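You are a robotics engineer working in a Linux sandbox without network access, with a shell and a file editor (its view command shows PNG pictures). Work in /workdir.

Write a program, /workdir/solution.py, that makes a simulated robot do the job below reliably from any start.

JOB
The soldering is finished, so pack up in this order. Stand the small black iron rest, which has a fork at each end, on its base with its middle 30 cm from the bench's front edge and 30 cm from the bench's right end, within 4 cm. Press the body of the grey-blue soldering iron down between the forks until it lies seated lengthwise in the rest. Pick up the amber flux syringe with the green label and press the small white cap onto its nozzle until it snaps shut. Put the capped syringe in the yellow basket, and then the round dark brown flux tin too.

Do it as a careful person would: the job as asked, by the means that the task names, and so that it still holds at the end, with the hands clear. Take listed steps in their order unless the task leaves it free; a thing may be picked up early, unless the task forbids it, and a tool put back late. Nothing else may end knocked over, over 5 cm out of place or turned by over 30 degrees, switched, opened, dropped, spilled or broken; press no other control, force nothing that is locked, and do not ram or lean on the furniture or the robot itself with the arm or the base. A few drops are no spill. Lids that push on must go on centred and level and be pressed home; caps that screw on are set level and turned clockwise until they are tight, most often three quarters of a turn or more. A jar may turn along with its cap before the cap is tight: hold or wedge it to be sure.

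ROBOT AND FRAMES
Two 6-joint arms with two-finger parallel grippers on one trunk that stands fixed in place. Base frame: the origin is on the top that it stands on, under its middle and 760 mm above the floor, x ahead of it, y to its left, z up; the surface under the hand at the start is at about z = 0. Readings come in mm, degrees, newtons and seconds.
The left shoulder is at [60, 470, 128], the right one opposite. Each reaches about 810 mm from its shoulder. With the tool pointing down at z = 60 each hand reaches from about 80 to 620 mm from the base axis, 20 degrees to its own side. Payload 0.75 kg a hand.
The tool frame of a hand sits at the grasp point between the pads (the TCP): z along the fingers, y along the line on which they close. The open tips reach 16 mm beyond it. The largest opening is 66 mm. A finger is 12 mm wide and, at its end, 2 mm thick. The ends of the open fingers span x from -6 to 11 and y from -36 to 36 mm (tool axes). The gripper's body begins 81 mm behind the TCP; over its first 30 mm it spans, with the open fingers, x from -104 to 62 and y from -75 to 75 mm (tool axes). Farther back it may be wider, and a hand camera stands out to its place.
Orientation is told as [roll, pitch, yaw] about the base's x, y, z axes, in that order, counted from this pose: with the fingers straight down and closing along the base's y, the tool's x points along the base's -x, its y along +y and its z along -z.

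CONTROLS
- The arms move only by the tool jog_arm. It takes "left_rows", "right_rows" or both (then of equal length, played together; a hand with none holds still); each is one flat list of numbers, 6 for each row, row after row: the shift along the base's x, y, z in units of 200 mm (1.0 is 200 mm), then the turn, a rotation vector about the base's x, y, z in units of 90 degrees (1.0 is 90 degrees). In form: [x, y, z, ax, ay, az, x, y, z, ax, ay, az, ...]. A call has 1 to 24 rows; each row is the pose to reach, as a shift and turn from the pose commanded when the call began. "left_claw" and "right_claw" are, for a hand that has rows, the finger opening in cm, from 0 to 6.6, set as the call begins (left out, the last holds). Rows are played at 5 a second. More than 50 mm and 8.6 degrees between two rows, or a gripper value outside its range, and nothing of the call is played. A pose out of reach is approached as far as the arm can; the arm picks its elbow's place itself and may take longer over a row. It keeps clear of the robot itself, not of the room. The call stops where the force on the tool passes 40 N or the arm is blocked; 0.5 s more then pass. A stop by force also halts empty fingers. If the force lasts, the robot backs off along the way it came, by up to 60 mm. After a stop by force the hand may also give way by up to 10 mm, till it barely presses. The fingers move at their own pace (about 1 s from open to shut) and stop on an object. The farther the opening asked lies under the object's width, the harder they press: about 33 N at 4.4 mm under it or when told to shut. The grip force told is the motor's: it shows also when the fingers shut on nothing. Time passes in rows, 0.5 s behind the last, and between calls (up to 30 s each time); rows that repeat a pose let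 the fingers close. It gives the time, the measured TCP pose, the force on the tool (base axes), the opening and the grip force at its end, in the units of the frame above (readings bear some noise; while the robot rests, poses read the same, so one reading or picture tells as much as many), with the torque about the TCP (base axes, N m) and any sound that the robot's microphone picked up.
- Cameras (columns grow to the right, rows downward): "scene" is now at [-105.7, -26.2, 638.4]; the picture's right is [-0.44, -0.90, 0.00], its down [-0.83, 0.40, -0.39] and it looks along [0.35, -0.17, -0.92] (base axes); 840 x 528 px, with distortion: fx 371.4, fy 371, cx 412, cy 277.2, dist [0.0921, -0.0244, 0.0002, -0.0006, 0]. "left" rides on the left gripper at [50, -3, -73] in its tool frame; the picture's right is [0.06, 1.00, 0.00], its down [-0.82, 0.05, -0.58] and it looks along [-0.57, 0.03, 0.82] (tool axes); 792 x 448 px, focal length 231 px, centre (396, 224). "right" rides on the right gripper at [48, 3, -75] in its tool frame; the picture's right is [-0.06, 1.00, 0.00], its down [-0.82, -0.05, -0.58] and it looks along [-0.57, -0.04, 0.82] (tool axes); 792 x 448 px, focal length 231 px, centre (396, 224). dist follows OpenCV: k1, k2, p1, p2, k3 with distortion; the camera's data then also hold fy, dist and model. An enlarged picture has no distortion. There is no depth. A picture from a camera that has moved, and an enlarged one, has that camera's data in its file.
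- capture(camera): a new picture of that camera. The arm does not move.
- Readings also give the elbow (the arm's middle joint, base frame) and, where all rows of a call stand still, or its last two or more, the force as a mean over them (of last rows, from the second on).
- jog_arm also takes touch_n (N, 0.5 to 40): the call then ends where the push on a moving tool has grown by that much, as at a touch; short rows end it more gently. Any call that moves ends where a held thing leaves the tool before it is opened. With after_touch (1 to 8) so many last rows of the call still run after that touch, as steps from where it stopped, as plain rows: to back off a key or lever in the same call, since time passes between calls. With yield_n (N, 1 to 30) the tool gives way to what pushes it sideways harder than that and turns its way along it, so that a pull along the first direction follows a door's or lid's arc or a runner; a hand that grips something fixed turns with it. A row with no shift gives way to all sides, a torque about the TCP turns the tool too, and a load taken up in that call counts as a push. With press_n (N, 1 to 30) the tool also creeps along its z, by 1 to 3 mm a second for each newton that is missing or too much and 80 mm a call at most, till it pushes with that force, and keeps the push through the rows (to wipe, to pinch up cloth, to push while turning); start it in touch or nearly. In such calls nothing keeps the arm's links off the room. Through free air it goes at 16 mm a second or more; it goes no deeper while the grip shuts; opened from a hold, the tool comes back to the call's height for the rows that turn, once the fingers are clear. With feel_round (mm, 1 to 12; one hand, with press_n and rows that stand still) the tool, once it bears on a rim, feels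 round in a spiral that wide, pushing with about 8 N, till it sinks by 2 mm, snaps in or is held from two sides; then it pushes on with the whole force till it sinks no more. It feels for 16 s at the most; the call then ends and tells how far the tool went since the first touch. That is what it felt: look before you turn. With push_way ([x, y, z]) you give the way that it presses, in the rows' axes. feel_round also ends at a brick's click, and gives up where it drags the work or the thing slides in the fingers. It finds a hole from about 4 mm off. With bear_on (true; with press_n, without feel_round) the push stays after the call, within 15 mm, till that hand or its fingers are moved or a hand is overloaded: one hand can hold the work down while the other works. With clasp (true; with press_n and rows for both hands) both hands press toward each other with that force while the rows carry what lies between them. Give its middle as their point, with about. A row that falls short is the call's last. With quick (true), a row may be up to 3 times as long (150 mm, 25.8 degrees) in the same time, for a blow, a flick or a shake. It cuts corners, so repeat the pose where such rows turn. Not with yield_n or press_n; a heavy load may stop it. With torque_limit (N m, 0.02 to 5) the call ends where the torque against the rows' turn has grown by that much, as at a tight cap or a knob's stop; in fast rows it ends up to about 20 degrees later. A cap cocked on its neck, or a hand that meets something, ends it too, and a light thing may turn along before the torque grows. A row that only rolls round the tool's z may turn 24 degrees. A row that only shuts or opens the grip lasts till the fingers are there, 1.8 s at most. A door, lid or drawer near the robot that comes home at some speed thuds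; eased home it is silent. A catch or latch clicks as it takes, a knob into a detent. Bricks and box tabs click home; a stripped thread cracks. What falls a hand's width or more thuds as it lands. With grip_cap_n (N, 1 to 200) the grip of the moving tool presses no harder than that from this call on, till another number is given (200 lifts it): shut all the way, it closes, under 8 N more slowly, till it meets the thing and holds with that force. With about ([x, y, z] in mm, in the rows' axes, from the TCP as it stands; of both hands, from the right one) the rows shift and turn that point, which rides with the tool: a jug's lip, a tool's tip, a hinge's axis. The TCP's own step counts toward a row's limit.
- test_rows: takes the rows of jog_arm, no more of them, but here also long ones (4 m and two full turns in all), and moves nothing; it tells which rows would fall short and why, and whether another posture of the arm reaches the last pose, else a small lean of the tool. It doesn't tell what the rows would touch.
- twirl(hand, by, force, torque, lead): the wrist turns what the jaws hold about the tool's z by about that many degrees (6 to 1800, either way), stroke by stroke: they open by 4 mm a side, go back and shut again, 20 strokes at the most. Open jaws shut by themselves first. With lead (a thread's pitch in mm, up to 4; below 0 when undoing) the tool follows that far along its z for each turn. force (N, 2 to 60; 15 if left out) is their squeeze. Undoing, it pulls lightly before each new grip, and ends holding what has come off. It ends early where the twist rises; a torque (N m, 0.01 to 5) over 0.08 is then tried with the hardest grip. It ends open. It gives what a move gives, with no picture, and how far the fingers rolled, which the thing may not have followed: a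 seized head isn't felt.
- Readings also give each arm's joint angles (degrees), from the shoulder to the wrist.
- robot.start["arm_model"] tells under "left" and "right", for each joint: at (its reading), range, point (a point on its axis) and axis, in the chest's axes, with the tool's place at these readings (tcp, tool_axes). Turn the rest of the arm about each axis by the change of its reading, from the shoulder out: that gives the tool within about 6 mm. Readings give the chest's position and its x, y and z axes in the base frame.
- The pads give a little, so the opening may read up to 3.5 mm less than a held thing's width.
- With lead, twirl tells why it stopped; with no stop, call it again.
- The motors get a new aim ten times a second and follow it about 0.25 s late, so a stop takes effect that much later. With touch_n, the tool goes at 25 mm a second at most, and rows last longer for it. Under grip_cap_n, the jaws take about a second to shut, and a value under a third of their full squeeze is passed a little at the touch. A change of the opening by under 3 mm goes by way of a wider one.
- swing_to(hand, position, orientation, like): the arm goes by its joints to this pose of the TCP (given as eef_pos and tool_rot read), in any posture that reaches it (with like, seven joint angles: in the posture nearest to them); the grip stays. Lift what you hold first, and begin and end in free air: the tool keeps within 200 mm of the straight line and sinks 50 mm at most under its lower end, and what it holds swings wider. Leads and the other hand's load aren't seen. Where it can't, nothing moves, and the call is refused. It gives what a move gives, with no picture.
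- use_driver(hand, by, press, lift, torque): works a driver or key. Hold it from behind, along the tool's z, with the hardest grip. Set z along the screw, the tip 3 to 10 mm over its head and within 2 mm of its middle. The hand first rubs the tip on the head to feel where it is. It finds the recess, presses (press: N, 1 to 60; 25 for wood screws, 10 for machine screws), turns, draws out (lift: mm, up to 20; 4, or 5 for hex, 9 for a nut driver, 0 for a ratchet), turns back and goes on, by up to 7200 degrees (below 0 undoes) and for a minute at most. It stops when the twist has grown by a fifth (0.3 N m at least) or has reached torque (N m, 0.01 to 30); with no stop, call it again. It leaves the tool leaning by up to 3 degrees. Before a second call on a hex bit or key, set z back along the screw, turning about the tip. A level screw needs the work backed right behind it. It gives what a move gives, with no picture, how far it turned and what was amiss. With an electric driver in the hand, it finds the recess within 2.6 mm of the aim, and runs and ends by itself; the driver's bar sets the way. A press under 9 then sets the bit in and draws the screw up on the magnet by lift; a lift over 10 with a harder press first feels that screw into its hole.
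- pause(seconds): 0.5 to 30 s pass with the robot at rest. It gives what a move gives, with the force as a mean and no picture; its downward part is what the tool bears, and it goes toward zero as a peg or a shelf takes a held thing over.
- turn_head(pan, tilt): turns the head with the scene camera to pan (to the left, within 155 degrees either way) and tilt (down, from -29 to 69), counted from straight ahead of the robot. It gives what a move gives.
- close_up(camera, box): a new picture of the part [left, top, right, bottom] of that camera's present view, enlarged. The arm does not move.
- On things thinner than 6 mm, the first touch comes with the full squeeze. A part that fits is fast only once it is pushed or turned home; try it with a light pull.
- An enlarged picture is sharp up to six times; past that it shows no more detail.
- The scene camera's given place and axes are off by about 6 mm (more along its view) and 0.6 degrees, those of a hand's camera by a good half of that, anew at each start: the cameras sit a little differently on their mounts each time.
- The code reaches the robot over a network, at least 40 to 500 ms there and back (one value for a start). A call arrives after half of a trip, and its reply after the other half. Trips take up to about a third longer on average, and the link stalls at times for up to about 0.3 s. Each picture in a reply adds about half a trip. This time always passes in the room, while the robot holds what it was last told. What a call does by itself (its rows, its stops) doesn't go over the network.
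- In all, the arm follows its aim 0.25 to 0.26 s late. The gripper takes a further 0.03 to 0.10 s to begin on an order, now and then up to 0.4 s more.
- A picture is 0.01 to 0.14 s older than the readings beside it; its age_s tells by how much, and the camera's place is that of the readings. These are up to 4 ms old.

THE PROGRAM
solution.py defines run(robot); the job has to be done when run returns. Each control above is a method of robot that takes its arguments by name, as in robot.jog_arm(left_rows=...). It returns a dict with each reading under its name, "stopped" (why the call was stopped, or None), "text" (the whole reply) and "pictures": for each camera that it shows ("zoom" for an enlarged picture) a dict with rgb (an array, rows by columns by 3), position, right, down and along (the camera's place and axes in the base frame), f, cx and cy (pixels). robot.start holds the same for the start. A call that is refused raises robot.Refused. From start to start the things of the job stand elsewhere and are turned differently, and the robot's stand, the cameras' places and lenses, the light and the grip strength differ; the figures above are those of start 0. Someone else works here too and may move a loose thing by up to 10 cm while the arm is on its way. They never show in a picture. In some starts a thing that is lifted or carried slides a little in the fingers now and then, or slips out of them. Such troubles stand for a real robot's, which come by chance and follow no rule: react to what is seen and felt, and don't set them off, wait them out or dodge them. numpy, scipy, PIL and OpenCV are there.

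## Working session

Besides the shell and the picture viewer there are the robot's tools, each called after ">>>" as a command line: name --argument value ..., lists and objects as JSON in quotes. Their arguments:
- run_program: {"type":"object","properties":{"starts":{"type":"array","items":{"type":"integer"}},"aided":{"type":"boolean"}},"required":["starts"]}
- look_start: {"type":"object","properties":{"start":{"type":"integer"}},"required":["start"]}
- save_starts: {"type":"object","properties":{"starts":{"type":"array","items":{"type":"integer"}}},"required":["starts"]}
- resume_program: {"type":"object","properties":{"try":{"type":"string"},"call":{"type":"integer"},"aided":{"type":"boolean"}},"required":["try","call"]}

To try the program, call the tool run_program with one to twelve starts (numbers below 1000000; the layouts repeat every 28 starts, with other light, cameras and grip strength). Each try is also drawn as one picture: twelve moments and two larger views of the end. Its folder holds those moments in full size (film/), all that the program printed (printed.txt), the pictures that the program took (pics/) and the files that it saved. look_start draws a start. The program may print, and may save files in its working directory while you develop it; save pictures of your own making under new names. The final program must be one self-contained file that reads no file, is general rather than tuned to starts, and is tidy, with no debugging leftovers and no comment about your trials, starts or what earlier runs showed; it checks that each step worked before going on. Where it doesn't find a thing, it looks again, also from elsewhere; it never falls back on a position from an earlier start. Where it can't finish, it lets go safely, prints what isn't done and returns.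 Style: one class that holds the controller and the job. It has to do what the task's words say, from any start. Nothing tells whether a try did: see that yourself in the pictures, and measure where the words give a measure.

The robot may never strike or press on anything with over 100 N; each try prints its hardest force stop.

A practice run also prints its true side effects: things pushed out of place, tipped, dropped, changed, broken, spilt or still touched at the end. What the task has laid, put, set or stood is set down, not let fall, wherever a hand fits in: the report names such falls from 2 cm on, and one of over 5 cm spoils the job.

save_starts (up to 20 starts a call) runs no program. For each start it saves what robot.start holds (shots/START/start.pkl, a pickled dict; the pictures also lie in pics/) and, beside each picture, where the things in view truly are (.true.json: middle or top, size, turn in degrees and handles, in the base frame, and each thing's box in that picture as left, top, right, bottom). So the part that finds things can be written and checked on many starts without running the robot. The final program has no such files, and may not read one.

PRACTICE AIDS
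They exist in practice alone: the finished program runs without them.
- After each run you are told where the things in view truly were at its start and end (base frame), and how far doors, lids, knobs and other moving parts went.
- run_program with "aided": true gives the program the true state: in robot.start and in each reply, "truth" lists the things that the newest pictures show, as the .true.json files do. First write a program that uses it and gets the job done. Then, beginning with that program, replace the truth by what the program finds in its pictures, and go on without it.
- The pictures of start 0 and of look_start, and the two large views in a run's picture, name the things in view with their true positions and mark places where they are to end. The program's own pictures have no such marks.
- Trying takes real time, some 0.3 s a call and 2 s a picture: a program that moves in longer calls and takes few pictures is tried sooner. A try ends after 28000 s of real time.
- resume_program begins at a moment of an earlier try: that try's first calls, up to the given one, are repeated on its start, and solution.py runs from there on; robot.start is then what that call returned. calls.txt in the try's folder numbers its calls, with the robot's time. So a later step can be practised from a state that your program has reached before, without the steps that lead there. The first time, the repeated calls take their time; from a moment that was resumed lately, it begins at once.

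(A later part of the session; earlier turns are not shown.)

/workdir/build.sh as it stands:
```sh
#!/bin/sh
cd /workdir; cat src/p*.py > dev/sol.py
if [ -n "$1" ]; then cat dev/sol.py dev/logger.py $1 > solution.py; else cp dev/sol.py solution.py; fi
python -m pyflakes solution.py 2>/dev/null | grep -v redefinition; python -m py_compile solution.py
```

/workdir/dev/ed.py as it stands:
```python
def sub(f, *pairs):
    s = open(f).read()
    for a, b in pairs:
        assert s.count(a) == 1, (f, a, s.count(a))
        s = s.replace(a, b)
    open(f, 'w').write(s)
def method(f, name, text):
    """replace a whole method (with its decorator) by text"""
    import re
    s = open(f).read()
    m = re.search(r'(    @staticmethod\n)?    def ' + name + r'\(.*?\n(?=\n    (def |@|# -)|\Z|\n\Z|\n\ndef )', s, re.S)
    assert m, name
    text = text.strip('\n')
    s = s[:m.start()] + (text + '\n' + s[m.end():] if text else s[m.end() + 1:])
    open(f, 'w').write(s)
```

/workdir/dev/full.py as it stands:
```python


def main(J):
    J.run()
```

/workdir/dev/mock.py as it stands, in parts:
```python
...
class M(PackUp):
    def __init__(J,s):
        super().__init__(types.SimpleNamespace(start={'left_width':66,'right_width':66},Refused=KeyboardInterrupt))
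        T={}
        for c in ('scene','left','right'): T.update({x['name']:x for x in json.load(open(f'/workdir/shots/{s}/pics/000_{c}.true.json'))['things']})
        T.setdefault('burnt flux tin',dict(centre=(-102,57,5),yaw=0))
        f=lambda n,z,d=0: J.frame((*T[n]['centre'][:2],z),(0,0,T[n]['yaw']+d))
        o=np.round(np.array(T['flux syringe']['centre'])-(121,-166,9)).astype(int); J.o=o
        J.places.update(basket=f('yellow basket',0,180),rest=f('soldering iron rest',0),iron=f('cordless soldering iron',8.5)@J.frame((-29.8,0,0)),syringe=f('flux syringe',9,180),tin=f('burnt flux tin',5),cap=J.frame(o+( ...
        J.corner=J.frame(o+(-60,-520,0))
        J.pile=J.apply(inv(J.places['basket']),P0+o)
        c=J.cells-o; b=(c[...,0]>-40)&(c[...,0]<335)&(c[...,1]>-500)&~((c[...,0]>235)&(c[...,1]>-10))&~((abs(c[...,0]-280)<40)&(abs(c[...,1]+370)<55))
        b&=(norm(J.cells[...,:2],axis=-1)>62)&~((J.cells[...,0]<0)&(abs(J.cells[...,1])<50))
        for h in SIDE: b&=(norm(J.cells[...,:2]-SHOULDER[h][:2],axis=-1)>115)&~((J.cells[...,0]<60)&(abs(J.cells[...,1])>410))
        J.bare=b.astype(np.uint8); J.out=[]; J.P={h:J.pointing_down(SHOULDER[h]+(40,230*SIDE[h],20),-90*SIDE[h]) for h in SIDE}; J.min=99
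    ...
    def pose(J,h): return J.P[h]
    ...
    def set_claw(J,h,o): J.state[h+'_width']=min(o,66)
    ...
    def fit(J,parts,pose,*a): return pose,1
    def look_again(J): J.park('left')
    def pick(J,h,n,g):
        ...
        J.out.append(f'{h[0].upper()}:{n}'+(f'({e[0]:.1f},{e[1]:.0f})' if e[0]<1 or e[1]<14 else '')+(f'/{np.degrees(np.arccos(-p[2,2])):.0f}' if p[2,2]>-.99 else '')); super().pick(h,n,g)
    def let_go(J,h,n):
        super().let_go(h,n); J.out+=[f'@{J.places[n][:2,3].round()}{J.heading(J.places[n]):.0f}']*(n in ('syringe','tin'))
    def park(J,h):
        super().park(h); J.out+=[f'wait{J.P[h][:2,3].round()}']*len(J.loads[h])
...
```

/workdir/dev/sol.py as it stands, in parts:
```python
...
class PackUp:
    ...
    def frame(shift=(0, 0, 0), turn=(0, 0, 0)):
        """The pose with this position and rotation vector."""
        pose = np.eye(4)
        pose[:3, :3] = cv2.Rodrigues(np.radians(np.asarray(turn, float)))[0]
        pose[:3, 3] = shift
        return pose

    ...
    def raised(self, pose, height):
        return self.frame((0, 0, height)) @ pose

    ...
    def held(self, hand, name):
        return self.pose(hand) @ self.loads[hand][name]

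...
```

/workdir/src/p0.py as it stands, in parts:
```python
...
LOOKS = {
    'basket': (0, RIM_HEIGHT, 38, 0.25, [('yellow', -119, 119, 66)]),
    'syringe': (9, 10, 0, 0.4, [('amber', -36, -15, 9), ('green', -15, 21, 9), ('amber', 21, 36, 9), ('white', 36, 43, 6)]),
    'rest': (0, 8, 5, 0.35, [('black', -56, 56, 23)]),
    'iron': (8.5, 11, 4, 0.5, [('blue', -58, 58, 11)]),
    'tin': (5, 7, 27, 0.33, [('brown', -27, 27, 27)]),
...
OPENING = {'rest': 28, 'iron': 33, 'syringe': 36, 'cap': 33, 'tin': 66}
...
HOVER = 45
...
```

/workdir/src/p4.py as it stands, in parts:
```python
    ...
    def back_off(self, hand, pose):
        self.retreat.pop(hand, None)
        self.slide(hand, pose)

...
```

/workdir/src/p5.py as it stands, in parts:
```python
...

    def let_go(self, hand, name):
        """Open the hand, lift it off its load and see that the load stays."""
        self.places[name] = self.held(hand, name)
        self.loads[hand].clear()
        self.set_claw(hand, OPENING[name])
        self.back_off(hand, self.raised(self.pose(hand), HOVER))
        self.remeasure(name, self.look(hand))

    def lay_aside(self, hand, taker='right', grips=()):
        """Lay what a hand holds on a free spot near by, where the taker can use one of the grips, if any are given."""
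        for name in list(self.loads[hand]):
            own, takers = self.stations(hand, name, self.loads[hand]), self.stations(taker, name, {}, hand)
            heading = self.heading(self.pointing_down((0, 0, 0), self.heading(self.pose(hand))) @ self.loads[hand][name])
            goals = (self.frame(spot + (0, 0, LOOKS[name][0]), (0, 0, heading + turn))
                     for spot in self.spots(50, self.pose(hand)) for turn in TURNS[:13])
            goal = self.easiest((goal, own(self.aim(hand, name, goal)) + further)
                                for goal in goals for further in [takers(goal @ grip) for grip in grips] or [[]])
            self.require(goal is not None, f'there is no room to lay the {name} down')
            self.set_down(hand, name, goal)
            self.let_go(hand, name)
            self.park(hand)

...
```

```bash
cd /workdir && diff -r old/src_f src | head -150; for r in 39 41 5 31 34 35 37 38 44 46 42; do grep -E 'slide right \[.*-1[2-6]\.[0-9 ]*\] left' runs/023_start$r/dev.txt | head -3| tail -2 | cut -c1-150; done
```

```text
diff -r old/src_f/p0.py src/p0.py
76c76
< SPARE_SHIFTS = {'iron': (-20, 20, 40, -61), 'syringe': (-15, 15, -28, 28)}
---
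> SPARE_SHIFTS = {'iron': (-15, 20, -28, 40), 'syringe': (-15, 15, -28, 28)}
82c82
< IRON_SEAT = (-19, 0, 26.5)  # in the rest's frame
---
> IRON_SEAT = (-21, 0, 26.5)  # in the rest's frame
diff -r old/src_f/p3.py src/p3.py
87a88,94
>     def review(self, views):
>         """Find anew any loose thing at whose place one of the views shows bare wood."""
>         wood = np.max([self.blur(self.likeness(view, 8, 'wood'), 2) for view in views], axis=0)
>         for name in [name for name in WIDTH if name in self.places]:
>             if wood.flat[norm(self.cells[::2, ::2] - self.places[name][:3, 3], axis=-1).argmin()] > 0.7:
>                 self.find(name)
> 
diff -r old/src_f/p4.py src/p4.py
169c169
<         """Move straight to a pose, and make up for what the soft joints leave undone."""
---
>         """Move straight to a pose, and make up for what the soft joints leave undone unless the hand bears on something."""
178a179,180
>             if norm(self.state[f'{hand}_wrist_force']) > 20:
>                 return
diff -r old/src_f/p5.py src/p5.py
10,14d9
<     def spare_grips(self, name):
<         """Grips that are just good enough to move a thing out of a tight place."""
<         leans = (0,) if name in ROUND else (0, 12, -12, 18, -18, 24, -24)
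<         return self.grips(name, (0, 15, -15, 30, -30), leans, (0, *SPARE_SHIFTS.get(name, ())), (0, 4))
< 
30,31c25,26
<         """The pose of a thing that may lie on another or on its side, by this view and the one in which it was found."""
<         pose, sighting = self.places[name], self.sightings[name]
---
>         """Fit a thing that may lie on another or on its side, by this view and the one in which it was found."""
>         pose, sighting = self.places[name], self.sightings.pop(name)
39c34
<         return guesses[0]
---
>         return self.fit(self.shapes[name], guesses[0], [view], np.ones(6), self.scenery(name))
45,47c40,42
<         if quality < NEAR_FIT[name] + 0.1 and name in self.sightings and name in WIDTH:
<             propped, better = self.fit(self.shapes[name], self.measure_propped(name, view), [view], np.ones(6), self.scenery(name))
<             pose, quality = self.best([(pose, quality), (propped, better - 0.05)])
---
>         if name in self.sightings and name in WIDTH and (quality < NEAR_FIT[name] + 0.1 or name in self.dropped):
>             propped, better = self.measure_propped(name, view)
>             pose, quality = self.best([(pose, quality), (propped, better + (0.05 if name in self.dropped else -0.05))])
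48a44
>         self.sightings.pop(name, None)
79c75,76
<     def pick(self, hand, name, grip):
---
>     def approach(self, hand, name, grip, height):
>         """Bring a hand that high over a grip, with an idle hand out of its way, and measure the thing from there."""
84c81
<         self.travel(hand, self.over_grip(name, grip, HOVER))
---
>         self.travel(hand, self.over_grip(name, grip, height))
85a83,85
> 
>     def pick(self, hand, name, grip):
>         self.approach(hand, name, grip, HOVER)
91d90
<         self.sightings.pop(name, None)
94c93,95
<         self.check_load(name, self.look(hand))
---
>         view = self.look(hand)
>         self.check_load(name, view)
>         self.review([view, self.look_round(*SEARCH_VIEWS[0])])
137a139,148
>     def spare_grip(self, name):
>         """A free hand and a grip with which it can move a thing, at worst brushing the job's other things; or None."""
>         for skip, hand in product(((), WIDTH), (hand for hand in SIDE if not self.loads[hand])):
>             leans = (0,) if name in ROUND else (0, 12, -12, 18, -18, 24, -24)
>             grips = self.grips(name, (0, 15, -15, 30, -30), leans, (0, *SPARE_SHIFTS.get(name, ())), (0, 4))
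>             grip = self.choose_grip(hand, name, grips, 0.2, skip)
>             if grip is not None:
>                 return hand, name, grip
>         return None
> 
139c150
<         """Find a thing; if the taker has too little room for the grips, move it, at worst brushing the job's other things."""
---
>         """Find a thing, and see from well above how it lies if it fell; move it if the taker has too little room for the grips."""
141,148c152,156
<         if self.choose_grip(taker, name, grips, 0.4) is not None:
<             return
<         for skip, hand in product(((), WIDTH), (hand for hand in SIDE if not self.loads[hand])):
<             spare = self.choose_grip(hand, name, self.spare_grips(name), 0.2, skip)
<             if spare is not None:
<                 self.pick(hand, name, spare)
<                 self.lay_aside(hand, taker, [grip for grip in grips if np.isclose(grip[2, 2], grips[0][2, 2])])
<                 return
---
>         if name in self.dropped and name in self.sightings and (spare := self.spare_grip(name)):
>             self.approach(*spare, HOVER + CARRY)
>         if self.choose_grip(taker, name, grips, 0.4) is None and (spare := self.spare_grip(name)):
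>             self.pick(*spare)
>             self.lay_aside(spare[0], taker, [grip for grip in grips if np.isclose(grip[2, 2], grips[0][2, 2])])
diff -r old/src_f/p6.py src/p6.py
75a76
>         self.require(self.pose('right')[2, 3] < over_seat(7)[2, 3], 'the iron has not gone between the forks')
77c78
<         self.require(self.pose('right')[2, 3] < over_seat(4)[2, 3], 'the iron has not gone down between the forks')
---
>         self.require(self.pose('right')[2, 3] < over_seat(4)[2, 3], 'the iron has not gone down')
[97 t152]   slide right [  1.8   2.2 -13.3] left [-0.   0.  -0.   0.  -0.  -0.2] F [1.6, 1.5, 6.8] 
[100 t157]   slide right [  0.4   0.4 -13.5] left [-0.1 -1.6 -2.4 -0.6 -0.3 -0.1] F [-0.5, 0.9, 16.1] 
[102 t166]   slide right [ -0.3  -0.2 -14.4] left [ 0.4 -0.5  0.1  0.1  0.2 -0.2] F [0.3, 1.3, 6.0] 
[151 t281]   slide right [ -0.1  -2.  -16.5] left [-0.  -0.1 -1.   0.  -0.  -0.4] F [-1.5, 2.3, 6.5] 
[64 t106]   slide right [  0.6   1.  -13.1] left [-1.1 -0.5 -0.6 -0.2 -0.1 -0.1] F [-1.0, 2.4, 5.2] 
[88 t154]   slide right [  0.1  -0.1 -13.7] left [ 0.2  1.1  0.   0.1 -0.1  0.1] F [1.4, -0.3, 8.7] 
[68 t129]   slide right [  3.4  -3.6 -13.3] left [-1.   2.2  0.3  0.  -0.1  0.4] F [0.5, 1.3, 4.6] 
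[77 t147]   slide right [ -0.3  -1.1 -13.4] left [ 0.2 -0.6 -0.6 -0.1  0.1 -0.1] F [-1.0, 1.8, 5.7] 
[74 t118]   slide right [ -0.2  -0.4 -13.5] left [ 0.6  0.6  1.   0.2 -0.2 -0.1] F [0.2, 0.5, 5.2] 
[67 t119]   slide right [  1.1  -0.5 -13.3] left [ 0.5 -1.   0.4  0.2 -0.1  0.2] F [0.0, 2.5, 4.7] 
[72 t127]   slide right [  0.1   0.6 -14.1] left [ 0.4 -0.1  0.2 -0.1 -0.2 -0.1] F [1.7, 1.3, 5.8] 
[67 t113]   slide right [  0.2  -5.6 -13.7] left [ 0.9  1.1  0.9  0.5 -0.1  0.4] F [8.5, 10.3, -3.1] 
[72 t121]   slide right [ -0.2   0.7 -13.5] left [ 2.2  0.4 -0.7  0.2 -0.1 -0. ] F [-3.6, -4.3, 6.7] 
[94 t150]   slide right [  1.    0.8 -13.2] left [ 0.5 -1.4 -0.2 -0.3  0.1  0.2] F [1.3, 2.1, 6.8] 
[100 t161]   slide right [ -0.9  -0.3 -14.3] left [ 0.1  0.2 -0.1  0.1  0.1  0.1] F [0.8, 1.8, 6.1] 
[63 t100]   slide right [  1.9   0.3 -13.7] left [-2.6  0.3 -1.3 -0.3  0.6  0.2] F [-3.1, -5.7, 2.9] 
[72 t115]   slide right [  0.7  -0.5 -13.5] left [-0.2  0.5 -0.7  0.2  0.3 -0.1] F [1.2, 1.7, 4.7] 
[84 t139]   slide right [  1.1  -0.4 -14. ] left [-1.1 -0.1 -0.3 -0.2  0.2 -0.2] F [1.5, 0.8, 4.5] 
[140 t234]   slide right [ -0.4   0.8 -14.4] left [-0.7  0.1 -1.1 -0.2  0.2  0.2] F [-0.3, 1.0, 6.3] 
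[114 t200]   slide right [ -0.1   1.5 -15.4] left [ 0.   1.  -2.1 -0.5  0.3 -0.2] F [1.1, 1.0, 5.9] 
[160 t308]   slide right [  0.4   0.  -13.7] left [ 1.9 -0.5 -0.9  0.  -0.1 -0.2] F [0.0, 1.5, 9.9] 
```

```bash
cd /workdir && cat > dev/x.py <<'E'
from ed import *
sub('src/p5.py', ("self.frame(spot + (0, 0, LOOKS[name][0]), (0, 0, heading + turn))", "self.frame(spot + (0, 0, LOOKS[name][0] + 3), (0, 0, heading + turn))"),
    ('''        self.places[name] = self.held(hand, name)
        self.loads[hand].clear()
        self.set_claw(hand, OPENING[name])
        self.back_off(hand, self.raised(self.pose(hand), HOVER))
''', '''        self.places[name] = self.raised(self.held(hand, name), -sink)
        self.loads[hand].clear()
        self.set_claw(hand, OPENING[name])
        self.back_off(hand, self.raised(self.pose(hand), HOVER))
'''), ('''    def let_go(self, hand, name):
        """Open the hand, lift it off its load and see that the load stays."""''', '''    def let_go(self, hand, name, sink=0):
        """Open the hand, lift it off its load, which has that far to sink, and see that the load stays."""'''),
    ('''            self.let_go(hand, name)
            self.park(hand)''', '''            self.let_go(hand, name, 2)
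            self.park(hand)'''))
E
python dev/x.py && sed -i 's/    def look_again(J): J.park/    def review(J,v): pass\n    def look_round(J,*a): pass\n    def look_again(J): J.park/' dev/mock.py && ./build.sh && export OMP_NUM_THREADS=1 && time python dev/t35.py iron 56 v && time python dev/t35.py syringe 28
```

```text
multiprocessing.pool.RemoteTraceback: 
"""
Traceback (most recent call last):
  File "/workdir/dev/t35.py", line 18, in one
    else: J.take('right',name,J.grips(name,[0]) if name=='cap' else J.grips(name))
          ~~~~~~^^^^^^^^^^^^^^^^^^^^^^^^^^^^^^^^^^^^^^^^^^^^^^^^^^^^^^^^^^^^^^^^^^
  File "/workdir/dev/sol.py", line 1113, in take
    self.pick(hand, name, grip)
    ~~~~~~~~~^^^^^^^^^^^^^^^^^^
  File "/workdir/dev/mock.py", line 52, in pick
    J.out.append(f'{h[0].upper()}:{n}'+(f'({e[0]:.1f},{e[1]:.0f})' if e[0]<1 or e[1]<14 else '')+(f'/{np.degrees(np.arccos(-p[2,2])):.0f}' if p[2,2]>-.99 else '')); super().pick(h,n,g)
                                                                                                                                                                     ~~~~~~~~~~~~^^^^^^^
  File "/workdir/dev/sol.py", line 1062, in pick
    self.settle(hand, self.over_grip(name, grip, CARRY), 2.5)
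    ~~~~~~~~~~~^^^^^^^^^^^^^^^^^^^^^^^^^^^^^^^^^^^^^^^^^^^^^^
  File "/workdir/dev/sol.py", line 928, in settle
    if norm(self.state[f'{hand}_wrist_force']) > 20:
            ~~~~~~~~~~^^^^^^^^^^^^^^^^^^^^^^^
KeyError: 'right_wrist_force'
"""

The above exception was the direct cause of the following exception:

Traceback (most recent call last):
  File "/workdir/dev/t35.py", line 23, in <module>
    R=Pool(2).map(one,range(int(sys.argv[2])))
KeyError: 'right_wrist_force'

real	0m3.708s
user	0m5.060s
sys	0m0.480s
```

```bash
cd /workdir && sed -i "s/start={'left_width':66,'right_width':66}/start={'left_width':66,'right_width':66,'left_wrist_force':[0,0,0],'right_wrist_force':[0,0,0]}/" dev/mock.py && grep -n "sink" src/p5.py | head -4 && export OMP_NUM_THREADS=1 && timeout 280 python dev/t35.py iron 56 v; timeout 280 python dev/t35.py syringe 28
```

```text
111:    def let_go(self, hand, name, sink=0):
112:        """Open the hand, lift it off its load, which has that far to sink, and see that the load stays."""
113:        self.places[name] = self.raised(self.held(hand, name), -sink)multiprocessing.pool.RemoteTraceback: 
"""
Traceback (most recent call last):
  File "/workdir/dev/t35.py", line 18, in one
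    else: J.take('right',name,J.grips(name,[0]) if name=='cap' else J.grips(name))
          ~~~~~~^^^^^^^^^^^^^^^^^^^^^^^^^^^^^^^^^^^^^^^^^^^^^^^^^^^^^^^^^^^^^^^^^^
  File "/workdir/dev/sol.py", line 1110, in take
    self.make_handy(hand, name, grips)
    ~~~~~~~~~~~~~~~^^^^^^^^^^^^^^^^^^^
  File "/workdir/dev/sol.py", line 1132, in make_handy
    self.lay_aside(spare[0], taker, [grip for grip in grips if np.isclose(grip[2, 2], grips[0][2, 2])])
    ~~~~~~~~~~~~~~^^^^^^^^^^^^^^^^^^^^^^^^^^^^^^^^^^^^^^^^^^^^^^^^^^^^^^^^^^^^^^^^^^^^^^^^^^^^^^^^^^^^^
  File "/workdir/dev/sol.py", line 1106, in lay_aside
    self.let_go(hand, name, 2)
    ~~~~~~~~~~~^^^^^^^^^^^^^^^
TypeError: M.let_go() takes 3 positional arguments but 4 were given
"""

The above exception was the direct cause of the following exception:

Traceback (most recent call last):
  File "/workdir/dev/t35.py", line 23, in <module>
    R=Pool(2).map(one,range(int(sys.argv[2])))
TypeError: M.let_go() takes 3 positional arguments but 4 were given
multiprocessing.pool.RemoteTraceback: 
"""
Traceback (most recent call last):
  File "/workdir/dev/t35.py", line 17, in one
    if name=='syringe': J.take('left',name,J.syringe_grips())
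                        ~~~~~~^^^^^^^^^^^^^^^^^^^^^^^^^^^^^^^
  File "/workdir/dev/sol.py", line 1110, in take
    self.make_handy(hand, name, grips)
    ~~~~~~~~~~~~~~~^^^^^^^^^^^^^^^^^^^
  File "/workdir/dev/sol.py", line 1132, in make_handy
    self.lay_aside(spare[0], taker, [grip for grip in grips if np.isclose(grip[2, 2], grips[0][2, 2])])
    ~~~~~~~~~~~~~~^^^^^^^^^^^^^^^^^^^^^^^^^^^^^^^^^^^^^^^^^^^^^^^^^^^^^^^^^^^^^^^^^^^^^^^^^^^^^^^^^^^^^
  File "/workdir/dev/sol.py", line 1106, in lay_aside
    self.let_go(hand, name, 2)
    ~~~~~~~~~~~^^^^^^^^^^^^^^^
TypeError: M.let_go() takes 3 positional arguments but 4 were given
"""

The above exception was the direct cause of the following exception:

Traceback (most recent call last):
  File "/workdir/dev/t35.py", line 23, in <module>
    R=Pool(2).map(one,range(int(sys.argv[2])))
TypeError: M.let_go() takes 3 positional arguments but 4 were given
```

```bash
cd /workdir && sed -i "s/def let_go(J,h,n):/def let_go(J,h,n,*a):/; s/super().let_go(h,n);/super().let_go(h,n,*a);/" dev/mock.py && export OMP_NUM_THREADS=1 && timeout 280 python dev/t35.py iron 56 v 2>&1 | tail -20; timeout 280 python dev/t35.py syringe 28 2>&1 | tail
```

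```text
iron 10 awkward 0 fail
2 [ 172. -359.] 160 9s R:iron(1.2,14)/30 R:iron
8 [ 121. -369.] -25 13s R:iron(2.7,4)/35 R:iron
20 [  76. -276.] 174 2s R:iron/15 R:iron
23 [ 113. -314.] -16 4s R:iron/12 R:iron
25 [ 125. -302.] 156 2s R:iron/30 R:iron
2 [ 167. -328.] 165 8s R:iron/30 R:iron/15
6 [ 149. -328.] -68 3s R:iron/15 R:iron
14 [ 176. -360.] 161 8s R:iron(1.1,14)/30 R:iron
23 [ 108. -347.] -5 9s R:iron/32 R:iron
25 [ 132. -310.] 168 2s R:iron/12 R:iron
syringe 22 awkward 0 fail
```

```bash
cd /workdir && export OMP_NUM_THREADS=1 && timeout 280 python dev/t35.py cap 56 v 2>&1 | tail -20; timeout 280 python dev/t35.py tin 56 v 2>&1 | tail -30
```

```text
cap 16 awkward 0 fail
2 [201. -80.] 19 14s R:cap(1.7,14)/15 R:cap
3 [277. -61.] 18 5s R:cap/15 R:cap
11 [170. -37.] 6 8s R:cap/15 R:cap
12 [202.  -4.] -19 31s R:cap(0.6,7)/30 R:cap
20 [140. -77.] -23 18s R:cap/15 R:cap
23 [280. -88.] 21 9s R:cap/15 R:cap
25 [246. -46.] -17 9s R:cap/15 R:cap
27 [158. -25.] 17 55s R:cap(2.1,12)/15 R:cap
2 [214. -73.] -24 13s R:cap/15 R:cap
4 [256. -25.] -7 8s R:cap/30 R:cap
8 [243. -78.] 24 9s R:cap(2.0,14)/15 R:cap
9 [272. -66.] -19 5s R:cap/15 R:cap
16 [266. -97.] -6 9s R:cap/15 R:cap
19 [294. -34.] -11 8s R:cap/15 R:cap
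24 [ 188. -226.] 1 9s R:cap(2.6,-2) R:cap
26 [171. -69.] -25 17s R:cap(1.7,11)/15 R:cap
```

```bash
cd /workdir && pkill -f t35.py; ./build.sh dev/full.py && (OMP_NUM_THREADS=1 nohup python dev/t35.py tin 42 v > dev/t35_tin.txt 2>&1 &)
```

```text
(no output)
```

>>> run_program --starts '[71,75,77,78,79,80,81,83,60,73,76,64]' --aided false

```text
start 71: the program ran to its end; ended at 461 s after 223 calls; force stops 0; side effects: none; picture: runs/025_start71/film.png
truly, at the start (base frame, mm): soldering iron rest middle [361.0, -247.0, 14.0], turned -77.0 degrees; repair bench top [294.0, 68.0, 0.0], turned -90.0 degrees; cordless soldering iron middle [33.0, -293.0, 9.0], turned -86.0 degrees; iron rest top [362.0, -253.0, 18.0], turned -77.0 degrees; flux syringe middle [121.0, -216.0, 9.0], turned -81.0 degrees; yellow basket middle [274.0, 70.0, 47.0], turned -90.0 degrees; burnt flux tin middle [115.0, -45.0, 5.0], turned 68.0 degrees; power bank button middle [364.0, -445.0, 19.0], slid to -0.0 (shut 0.0, open 2.0); charging board middle [280.0, -420.0, 3.0], turned -90.0 degrees; yellow tester screwdriver middle [408.0, 421.0, 9.0], turned 40.0 degrees; charger power button middle [427.0, -332.0, 25.0], slid to -0.0 (shut 0.0, open 2.0); blue rear housing middle [426.0, 540.0, 10.0], turned 48.0 degrees; wireless power bank middle [445.0, -420.0, 9.0], turned -90.0 degrees; black SIM tray middle [461.0, 430.0, 3.0], turned 118.0 degrees; green precision screwdriver middle [475.0, 371.0, 10.0], turned -6.0 degrees; yellow precision screwdriver middle [471.0, 415.0, 10.0], turned -156.0 degrees
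truly, at the end (base frame, mm): soldering iron rest middle [236.0, -274.0, 14.0], turned -77.0 degrees; repair bench top [294.0, 68.0, 0.0], turned -90.0 degrees; cordless soldering iron middle [237.0, -284.0, 27.0], turned -77.0 degrees; iron rest top [238.0, -279.0, 18.0], turned -77.0 degrees; flux syringe middle [269.0, 107.0, 37.0], turned -173.0 degrees; yellow basket middle [274.0, 70.0, 47.0], turned -90.0 degrees; burnt flux tin middle [283.0, 137.0, 30.0], turned 171.0 degrees; charging board middle [280.0, -420.0, 3.0], turned -90.0 degrees; soldering iron power button middle [222.0, -218.0, 36.0], slid to -0.0 (shut 0.0, open 2.0); red opened phone middle [260.0, 250.0, 4.0], turned 0.0 degrees; power bank button middle [364.0, -445.0, 19.0], slid to -0.0 (shut 0.0, open 2.0); yellow tester screwdriver middle [408.0, 421.0, 9.0], turned 40.0 degrees; long tweezers middle [293.0, 146.0, 98.0], turned -92.0 degrees; charger power button middle [427.0, -332.0, 25.0], slid to -0.0 (shut 0.0, open 2.0); syringe cap middle [231.0, 103.0, 68.0], turned 97.0 degrees; wireless power bank middle [445.0, -420.0, 9.0], turned -90.0 degrees
truly, parts that move: power bank button slides from 0 (shut) to 2 (open) mm: -0 at the start, -0 to -0 on the way, -0 at the end; charger power button slides from 0 (shut) to 2 (open) mm: -0 at the start, -0 to -0 on the way, -0 at the end; charger lid turns from 0 (shut) to 105 (open) degrees: -0 at the start, -0 to -0 on the way, -0 at the end; soldering iron power button slides from 0 (shut) to 2 (open) mm: -0 at the start, -0 to -0 on the way, -0 at the end; hot plate dial turns from -50 (shut) to 50 (open) degrees: -50 at the start, -50 to -50 on the way, -50 at the end; hot plate power button slides from 0 (shut) to 2 (open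) mm: -0 at the start, -0 to -0 on the way, -0 at the end

start 75: the program ran to its end; ended at 850 s after 448 calls; force stops 0; side effects: none; picture: runs/025_start75/film.png
truly, at the start (base frame, mm): soldering iron rest middle [302.0, -125.0, 14.0], turned 67.0 degrees; repair bench top [294.0, 118.0, 0.0], turned -90.0 degrees; cordless soldering iron middle [110.0, -303.0, 9.0], turned -90.0 degrees; iron rest top [304.0, -119.0, 18.0], turned 67.0 degrees; flux syringe middle [121.0, -166.0, 9.0], turned -81.0 degrees; yellow basket middle [274.0, 120.0, 47.0], turned -90.0 degrees; burnt flux tin middle [2.0, -105.0, 5.0], turned 147.0 degrees; yellow tester screwdriver middle [408.0, 471.0, 9.0], turned 40.0 degrees; charging board middle [280.0, -370.0, 3.0], turned -90.0 degrees; green precision screwdriver middle [475.0, 421.0, 10.0], turned -6.0 degrees; power bank button middle [364.0, -395.0, 19.0], slid to -0.0 (shut 0.0, open 2.0); blue rear housing middle [426.0, 590.0, 10.0], turned 48.0 degrees; black SIM tray middle [461.0, 480.0, 3.0], turned 118.0 degrees; yellow precision screwdriver middle [471.0, 465.0, 10.0], turned -156.0 degrees; long tweezers middle [294.0, 196.0, 98.0], turned -92.0 degrees; red opened phone middle [260.0, 300.0, 4.0], turned 0.0 degrees
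truly, at the end (base frame, mm): soldering iron rest middle [237.0, -222.0, 14.0], turned 67.0 degrees; repair bench top [294.0, 118.0, 0.0], turned -90.0 degrees; cordless soldering iron middle [241.0, -214.0, 27.0], turned 67.0 degrees; iron rest top [239.0, -216.0, 18.0], turned 67.0 degrees; flux syringe middle [270.0, 185.0, 37.0], turned 162.0 degrees; yellow basket middle [274.0, 120.0, 47.0], turned -90.0 degrees; soldering iron power button middle [214.0, -276.0, 36.0], slid to -0.0 (shut 0.0, open 2.0); red opened phone middle [260.0, 300.0, 4.0], turned 0.0 degrees; charging board middle [280.0, -370.0, 3.0], turned -90.0 degrees; syringe cap middle [235.0, 201.0, 67.0], turned -112.0 degrees; long tweezers middle [294.0, 196.0, 98.0], turned -92.0 degrees; power bank button middle [364.0, -395.0, 19.0], slid to -0.0 (shut 0.0, open 2.0); yellow tester screwdriver middle [408.0, 471.0, 9.0], turned 40.0 degrees; dark rubber block middle [276.0, 116.0, 101.0], turned -87.0 degrees; blue pry tool middle [255.0, 144.0, 9.0], turned -90.0 degrees; charger power button middle [427.0, -282.0, 25.0], slid to -0.0 (shut 0.0, open 2.0)
truly, parts that move: power bank button slides from 0 (shut) to 2 (open) mm: -0 at the start, -0 to -0 on the way, -0 at the end; soldering iron power button slides from 0 (shut) to 2 (open) mm: -0 at the start, -0 to -0 on the way, -0 at the end; hot plate dial turns from -50 (shut) to 50 (open) degrees: -50 at the start, -50 to -50 on the way, -50 at the end; charger power button slides from 0 (shut) to 2 (open) mm: -0 at the start, -0 to -0 on the way, -0 at the end; charger lid turns from 0 (shut) to 105 (open) degrees: -0 at the start, -0 to -0 on the way, -0 at the end; hot plate power button slides from 0 (shut) to 2 (open) mm: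 -0 at the start, -0 to -0 on the way, -0 at the end; left phone screw turns from 0 (shut) to 1080 (open) degrees: 1080 at the start, 1080 to 1080 on the way, 1080 at the end; right phone screw turns from 0 (shut) to 1080 (open) degrees: 1080 at the start, 1080 to 1080 on the way, 1080 at the end
Looking again, because the tin is not where it was
Looking again, because the tin cannot be found
Looking again, because the tin cannot be found
Looking again, because the tin cannot be found
Looking again, because the tin cannot be found
Looking again, because the tin cannot be found
Looking again, because the tin cannot be found
Looking again, because the tin cannot be found
Looking again, because the tin cannot be found
Looking again, because the tin cannot be found
Not done: stowing the tin

start 77: the program ran to its end; ended at 721 s after 284 calls; force stops 0; side effects: none; picture: runs/025_start77/film.png
truly, at the start (base frame, mm): soldering iron rest middle [317.0, -93.0, 14.0], turned 64.0 degrees; cordless soldering iron middle [0.0, -248.0, 9.0], turned -122.0 degrees; iron rest top [320.0, -88.0, 18.0], turned 64.0 degrees; flux syringe middle [121.0, -166.0, 9.0], turned -81.0 degrees; yellow basket middle [274.0, 120.0, 47.0], turned -90.0 degrees; burnt flux tin middle [37.0, 106.0, 5.0], turned -52.0 degrees; yellow tester screwdriver middle [408.0, 471.0, 9.0], turned 40.0 degrees; green precision screwdriver middle [475.0, 421.0, 10.0], turned -6.0 degrees; yellow precision screwdriver middle [471.0, 465.0, 10.0], turned -156.0 degrees; black SIM tray middle [461.0, 480.0, 3.0], turned 118.0 degrees; power bank button middle [364.0, -395.0, 19.0], slid to -0.0 (shut 0.0, open 2.0); charging board middle [280.0, -370.0, 3.0], turned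 -90.0 degrees; charger power button middle [427.0, -282.0, 25.0], slid to -0.0 (shut 0.0, open 2.0); thin grey flex strip middle [470.0, 400.0, 3.0], turned -16.0 degrees; blue rear housing middle [426.0, 590.0, 10.0], turned 48.0 degrees; silver SIM tray middle [512.0, 438.0, 3.0], turned -134.0 degrees
truly, at the end (base frame, mm): soldering iron rest middle [238.0, -220.0, 14.0], turned 64.0 degrees; repair bench top [294.0, 118.0, 0.0], turned -90.0 degrees; cordless soldering iron middle [238.0, -216.0, 27.0], turned 64.0 degrees; iron rest top [240.0, -215.0, 18.0], turned 64.0 degrees; flux syringe middle [273.0, 150.0, 15.0], turned 149.0 degrees; yellow basket middle [275.0, 120.0, 47.0], turned -90.0 degrees; burnt flux tin middle [275.0, 182.0, 23.0], turned 131.0 degrees; soldering iron power button middle [208.0, -277.0, 36.0], slid to -0.0 (shut 0.0, open 2.0); red opened phone middle [260.0, 300.0, 4.0], turned 0.0 degrees; charging board middle [280.0, -370.0, 3.0], turned -90.0 degrees; long tweezers middle [294.0, 196.0, 98.0], turned -92.0 degrees; yellow tester screwdriver middle [408.0, 471.0, 9.0], turned 40.0 degrees; dark rubber block middle [277.0, 115.0, 101.0], turned -89.0 degrees; blue pry tool middle [244.0, 147.0, 9.0], turned -92.0 degrees; charger power button middle [427.0, -282.0, 25.0], slid to -0.0 (shut 0.0, open 2.0); wireless power bank middle [445.0, -370.0, 9.0], turned -90.0 degrees
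truly, parts that move: power bank button slides from 0 (shut) to 2 (open) mm: -0 at the start, -0 to -0 on the way, -0 at the end; charger power button slides from 0 (shut) to 2 (open) mm: -0 at the start, -0 to -0 on the way, -0 at the end; soldering iron power button slides from 0 (shut) to 2 (open) mm: -0 at the start, -0 to -0 on the way, -0 at the end; hot plate dial turns from -50 (shut) to 50 (open) degrees: -50 at the start, -50 to -50 on the way, -50 at the end; charger lid turns from 0 (shut) to 105 (open) degrees: -0 at the start, -0 to -0 on the way, -0 at the end; right phone screw turns from 0 (shut) to 1080 (open) degrees: 1080 at the start, 1080 to 1080 on the way, 1080 at the end; hot plate power button slides from 0 (shut) to 2 (open) mm: -0 at the start, -0 to -0 on the way, -0 at the end
Looking again, because there is no room for the syringe in the basket

start 78: the program ran to its end; ended at 523 s after 258 calls; force stops 0; side effects: none; picture: runs/025_start78/film.png
truly, at the start (base frame, mm): soldering iron rest middle [359.0, -136.0, 14.0], turned 21.0 degrees; repair bench top [294.0, 117.0, 0.0], turned -90.0 degrees; cordless soldering iron middle [5.0, -213.0, 9.0], turned 117.0 degrees; iron rest top [365.0, -134.0, 18.0], turned 21.0 degrees; flux syringe middle [121.0, -166.0, 9.0], turned -81.0 degrees; yellow basket middle [275.0, 120.0, 47.0], turned -90.0 degrees; burnt flux tin middle [96.0, 23.0, 5.0], turned -73.0 degrees; power bank button middle [364.0, -395.0, 19.0], slid to -0.0 (shut 0.0, open 2.0); wireless power bank middle [445.0, -370.0, 9.0], turned -90.0 degrees; yellow tester screwdriver middle [408.0, 471.0, 9.0], turned 40.0 degrees; charging board middle [280.0, -370.0, 3.0], turned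 -90.0 degrees; charger power button middle [427.0, -282.0, 25.0], slid to -0.0 (shut 0.0, open 2.0); green precision screwdriver middle [475.0, 421.0, 10.0], turned -6.0 degrees; battery charger plug middle [640.0, -330.0, 110.0], turned -90.0 degrees; charger lid middle [486.0, -249.0, 33.0], turned to -0.0 degrees (shut 0.0, open 105.0); black SIM tray middle [461.0, 480.0, 3.0], turned 118.0 degrees
truly, at the end (base frame, mm): soldering iron rest middle [238.0, -222.0, 14.0], turned 22.0 degrees; repair bench top [294.0, 117.0, 0.0], turned -90.0 degrees; cordless soldering iron middle [244.0, -220.0, 27.0], turned 23.0 degrees; iron rest top [244.0, -220.0, 18.0], turned 22.0 degrees; flux syringe middle [275.0, 161.0, 19.0], turned 165.0 degrees; yellow basket middle [275.0, 120.0, 47.0], turned -90.0 degrees; burnt flux tin middle [266.0, 203.0, 38.0], turned 18.0 degrees; red opened phone middle [260.0, 300.0, 4.0], turned 0.0 degrees; charging board middle [280.0, -370.0, 3.0], turned -90.0 degrees; soldering iron power button middle [181.0, -247.0, 36.0], slid to -0.0 (shut 0.0, open 2.0); long tweezers middle [294.0, 196.0, 98.0], turned -92.0 degrees; yellow tester screwdriver middle [408.0, 471.0, 9.0], turned 40.0 degrees; dark rubber block middle [276.0, 115.0, 101.0], turned -87.0 degrees; blue pry tool middle [255.0, 144.0, 9.0], turned -90.0 degrees; charger power button middle [427.0, -282.0, 25.0], slid to -0.0 (shut 0.0, open 2.0); wireless power bank middle [445.0, -370.0, 9.0], turned -90.0 degrees
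truly, parts that move: power bank button slides from 0 (shut) to 2 (open) mm: -0 at the start, -0 to -0 on the way, -0 at the end; charger power button slides from 0 (shut) to 2 (open) mm: -0 at the start, -0 to -0 on the way, -0 at the end; charger lid turns from 0 (shut) to 105 (open) degrees: -0 at the start, -0 to -0 on the way, -0 at the end; left phone screw turns from 0 (shut) to 1080 (open) degrees: 1080 at the start, 1080 to 1080 on the way, 1080 at the end; soldering iron power button slides from 0 (shut) to 2 (open) mm: -0 at the start, -0 to -0 on the way, -0 at the end; hot plate dial turns from -50 (shut) to 50 (open) degrees: -50 at the start, -50 to -50 on the way, -50 at the end; hot plate power button slides from 0 (shut) to 2 (open) mm: -0 at the start, -0 to -0 on the way, -0 at the end
Looking again, because the rest is not where it was
Looking again, because there is no room for the tin in the basket

start 79: the program ran to its end; ended at 866 s after 345 calls; force stops 0; side effects: none; picture: runs/025_start79/film.png
truly, at the start (base frame, mm): soldering iron rest middle [307.0, -160.0, 14.0], turned 115.0 degrees; cordless soldering iron middle [66.0, -293.0, 9.0], turned 0.0 degrees; iron rest top [305.0, -154.0, 18.0], turned 115.0 degrees; flux syringe middle [121.0, -216.0, 9.0], turned -81.0 degrees; yellow basket middle [275.0, 70.0, 47.0], turned -90.0 degrees; burnt flux tin middle [18.0, -113.0, 5.0], turned -63.0 degrees; power bank button middle [364.0, -445.0, 19.0], slid to -0.0 (shut 0.0, open 2.0); yellow tester screwdriver middle [408.0, 421.0, 9.0], turned 40.0 degrees; blue rear housing middle [426.0, 540.0, 10.0], turned 48.0 degrees; charger power button middle [427.0, -332.0, 25.0], slid to -0.0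 (shut 0.0, open 2.0); black SIM tray middle [461.0, 430.0, 3.0], turned 118.0 degrees; yellow precision screwdriver middle [471.0, 415.0, 10.0], turned -156.0 degrees; charging board middle [280.0, -420.0, 3.0], turned -90.0 degrees; green precision screwdriver middle [475.0, 371.0, 10.0], turned -6.0 degrees; black and silver mid-frame middle [500.0, 519.0, 5.0], turned -26.0 degrees; wireless power bank middle [445.0, -420.0, 9.0], turned -90.0 degrees
truly, at the end (base frame, mm): soldering iron rest middle [236.0, -271.0, 14.0], turned 115.0 degrees; repair bench top [294.0, 67.0, 0.0], turned -90.0 degrees; cordless soldering iron middle [232.0, -264.0, 27.0], turned 115.0 degrees; iron rest top [234.0, -265.0, 18.0], turned 115.0 degrees; flux syringe middle [272.0, 103.0, 12.0], turned 64.0 degrees; yellow basket middle [274.0, 71.0, 47.0], turned -90.0 degrees; burnt flux tin middle [275.0, 137.0, 21.0], turned 83.0 degrees; soldering iron power button middle [261.0, -325.0, 36.0], slid to -0.0 (shut 0.0, open 2.0); charging board middle [280.0, -420.0, 3.0], turned -90.0 degrees; red opened phone middle [260.0, 250.0, 4.0], turned 0.0 degrees; power bank button middle [364.0, -445.0, 19.0], slid to -0.0 (shut 0.0, open 2.0); yellow tester screwdriver middle [408.0, 421.0, 9.0], turned 40.0 degrees; long tweezers middle [294.0, 147.0, 98.0], turned -91.0 degrees; charger power button middle [427.0, -332.0, 25.0], slid to -0.0 (shut 0.0, open 2.0); green precision screwdriver middle [475.0, 371.0, 10.0], turned -6.0 degrees; wireless power bank middle [445.0, -420.0, 9.0], turned -90.0 degrees
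truly, parts that move: power bank button slides from 0 (shut) to 2 (open) mm: -0 at the start, -0 to -0 on the way, -0 at the end; charger power button slides from 0 (shut) to 2 (open) mm: -0 at the start, -0 to -0 on the way, -0 at the end; charger lid turns from 0 (shut) to 105 (open) degrees: -0 at the start, -0 to -0 on the way, -0 at the end; soldering iron power button slides from 0 (shut) to 2 (open) mm: -0 at the start, -0 to -0 on the way, -0 at the end; hot plate dial turns from -50 (shut) to 50 (open) degrees: -50 at the start, -50 to -50 on the way, -50 at the end; hot plate power button slides from 0 (shut) to 2 (open) mm: -0 at the start, -0 to -0 on the way, -0 at the end
Looking again, because the iron is not where it was
Looking again, because the right hand is held up

start 80: the program ran to its end; ended at 906 s after 385 calls; force stops 0; side effects: none; picture: runs/025_start80/film.png
truly, at the start (base frame, mm): soldering iron rest middle [317.0, -252.0, 14.0], turned -52.0 degrees; cordless soldering iron middle [-4.0, -288.0, 9.0], turned 88.0 degrees; iron rest top [321.0, -257.0, 18.0], turned -52.0 degrees; flux syringe middle [121.0, -216.0, 9.0], turned -81.0 degrees; yellow basket middle [274.0, 70.0, 47.0], turned -90.0 degrees; burnt flux tin middle [88.0, -126.0, 5.0], turned -166.0 degrees; power bank button middle [364.0, -445.0, 19.0], slid to -0.0 (shut 0.0, open 2.0); yellow tester screwdriver middle [408.0, 421.0, 9.0], turned 40.0 degrees; blue rear housing middle [426.0, 540.0, 10.0], turned 48.0 degrees; charging board middle [280.0, -420.0, 3.0], turned -90.0 degrees; black SIM tray middle [461.0, 430.0, 3.0], turned 118.0 degrees; yellow precision screwdriver middle [471.0, 415.0, 10.0], turned -156.0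 degrees; green precision screwdriver middle [475.0, 371.0, 10.0], turned -6.0 degrees; black and silver mid-frame middle [499.0, 519.0, 5.0], turned -26.0 degrees; blue repair mat middle [499.0, 424.0, 5.0], turned -90.0 degrees; wireless power bank middle [445.0, -420.0, 9.0], turned -90.0 degrees
truly, at the end (base frame, mm): soldering iron rest middle [237.0, -273.0, 14.0], turned -59.0 degrees; repair bench top [294.0, 68.0, 0.0], turned -90.0 degrees; cordless soldering iron middle [241.0, -281.0, 27.0], turned -60.0 degrees; iron rest top [240.0, -278.0, 18.0], turned -59.0 degrees; flux syringe middle [265.0, 102.0, 12.0], turned 69.0 degrees; yellow basket middle [274.0, 70.0, 47.0], turned -90.0 degrees; burnt flux tin middle [282.0, 104.0, 20.0], turned 150.0 degrees; charging board middle [280.0, -420.0, 3.0], turned -90.0 degrees; soldering iron power button middle [208.0, -222.0, 36.0], slid to -0.0 (shut 0.0, open 2.0); red opened phone middle [260.0, 250.0, 4.0], turned 0.0 degrees; power bank button middle [364.0, -445.0, 19.0], slid to -0.0 (shut 0.0, open 2.0); yellow tester screwdriver middle [408.0, 421.0, 9.0], turned 40.0 degrees; long tweezers middle [294.0, 146.0, 98.0], turned -92.0 degrees; charger power button middle [427.0, -332.0, 25.0], slid to -0.0 (shut 0.0, open 2.0); wireless power bank middle [445.0, -420.0, 9.0], turned -90.0 degrees; green precision screwdriver middle [475.0, 371.0, 10.0], turned -6.0 degrees
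truly, parts that move: power bank button slides from 0 (shut) to 2 (open) mm: -0 at the start, -0 to -0 on the way, -0 at the end; charger power button slides from 0 (shut) to 2 (open) mm: -0 at the start, -0 to -0 on the way, -0 at the end; soldering iron power button slides from 0 (shut) to 2 (open) mm: -0 at the start, -0 to -0 on the way, -0 at the end; charger lid turns from 0 (shut) to 105 (open) degrees: -0 at the start, -0 to -0 on the way, -0 at the end; hot plate dial turns from -50 (shut) to 50 (open) degrees: -50 at the start, -50 to -50 on the way, -50 at the end; hot plate power button slides from 0 (shut) to 2 (open) mm: -0 at the start, -0 to -0 on the way, -0 at the end; left phone screw turns from 0 (shut) to 1080 (open) degrees: 1080 at the start, 1080 to 1080 on the way, 1080 at the end; right phone screw turns from 0 (shut) to 1080 (open) degrees: 1080 at the start, 1080 to 1080 on the way, 1080 at the end
Looking again, because the right arm was stopped: stopped in row 8 (right hand): the held thing left the tool; the commanded pose is now the measured one
Looking again, because there is no room for the tin in the basket
Looking again, because there is no room for the tin in the basket
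Looking again, because there is no room for the tin in the basket
Looking again, because the left arm was stopped: stopped in row 16 (left hand): the held thing left the tool; the commanded pose is now the measured one

start 81: the program ran to its end; ended at 611 s after 249 calls; force stops 0; side effects: none; picture: runs/025_start81/film.png
truly, at the start (base frame, mm): soldering iron rest middle [321.0, -150.0, 14.0], turned 33.0 degrees; cordless soldering iron middle [58.0, -254.0, 9.0], turned 180.0 degrees; iron rest top [326.0, -147.0, 18.0], turned 33.0 degrees; flux syringe middle [121.0, -166.0, 9.0], turned -81.0 degrees; yellow basket middle [275.0, 120.0, 47.0], turned -90.0 degrees; burnt flux tin middle [121.0, 60.0, 5.0], turned 36.0 degrees; power bank button middle [364.0, -395.0, 19.0], slid to -0.0 (shut 0.0, open 2.0); yellow tester screwdriver middle [408.0, 471.0, 9.0], turned 40.0 degrees; green precision screwdriver middle [475.0, 421.0, 10.0], turned -6.0 degrees; charger power button middle [427.0, -282.0, 25.0], slid to -0.0 (shut 0.0, open 2.0); yellow precision screwdriver middle [471.0, 465.0, 10.0], turned -156.0 degrees; black SIM tray middle [461.0, 480.0, 3.0], turned 118.0 degrees; charging board middle [280.0, -370.0, 3.0], turned -90.0 degrees; wireless power bank middle [445.0, -370.0, 9.0], turned -90.0 degrees; thin grey flex strip middle [470.0, 400.0, 3.0], turned -16.0 degrees; blue rear housing middle [426.0, 590.0, 10.0], turned 48.0 degrees
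truly, at the end (base frame, mm): soldering iron rest middle [235.0, -221.0, 14.0], turned 33.0 degrees; repair bench top [294.0, 117.0, 0.0], turned -90.0 degrees; cordless soldering iron middle [242.0, -218.0, 27.0], turned 34.0 degrees; iron rest top [240.0, -217.0, 18.0], turned 33.0 degrees; flux syringe middle [252.0, 139.0, 44.0], turned -165.0 degrees; yellow basket middle [274.0, 120.0, 47.0], turned -90.0 degrees; burnt flux tin middle [251.0, 178.0, 41.0], turned 37.0 degrees; red opened phone middle [260.0, 300.0, 4.0], turned 0.0 degrees; soldering iron power button middle [186.0, -255.0, 36.0], slid to -0.0 (shut 0.0, open 2.0); long tweezers middle [293.0, 196.0, 98.0], turned -92.0 degrees; charging board middle [280.0, -370.0, 3.0], turned -90.0 degrees; syringe cap middle [227.0, 129.0, 86.0], turned 106.0 degrees; yellow tester screwdriver middle [408.0, 471.0, 9.0], turned 40.0 degrees; dark rubber block middle [275.0, 116.0, 101.0], turned -86.0 degrees; blue pry tool middle [254.0, 144.0, 9.0], turned -90.0 degrees; charger power button middle [427.0, -282.0, 25.0], slid to -0.0 (shut 0.0, open 2.0)
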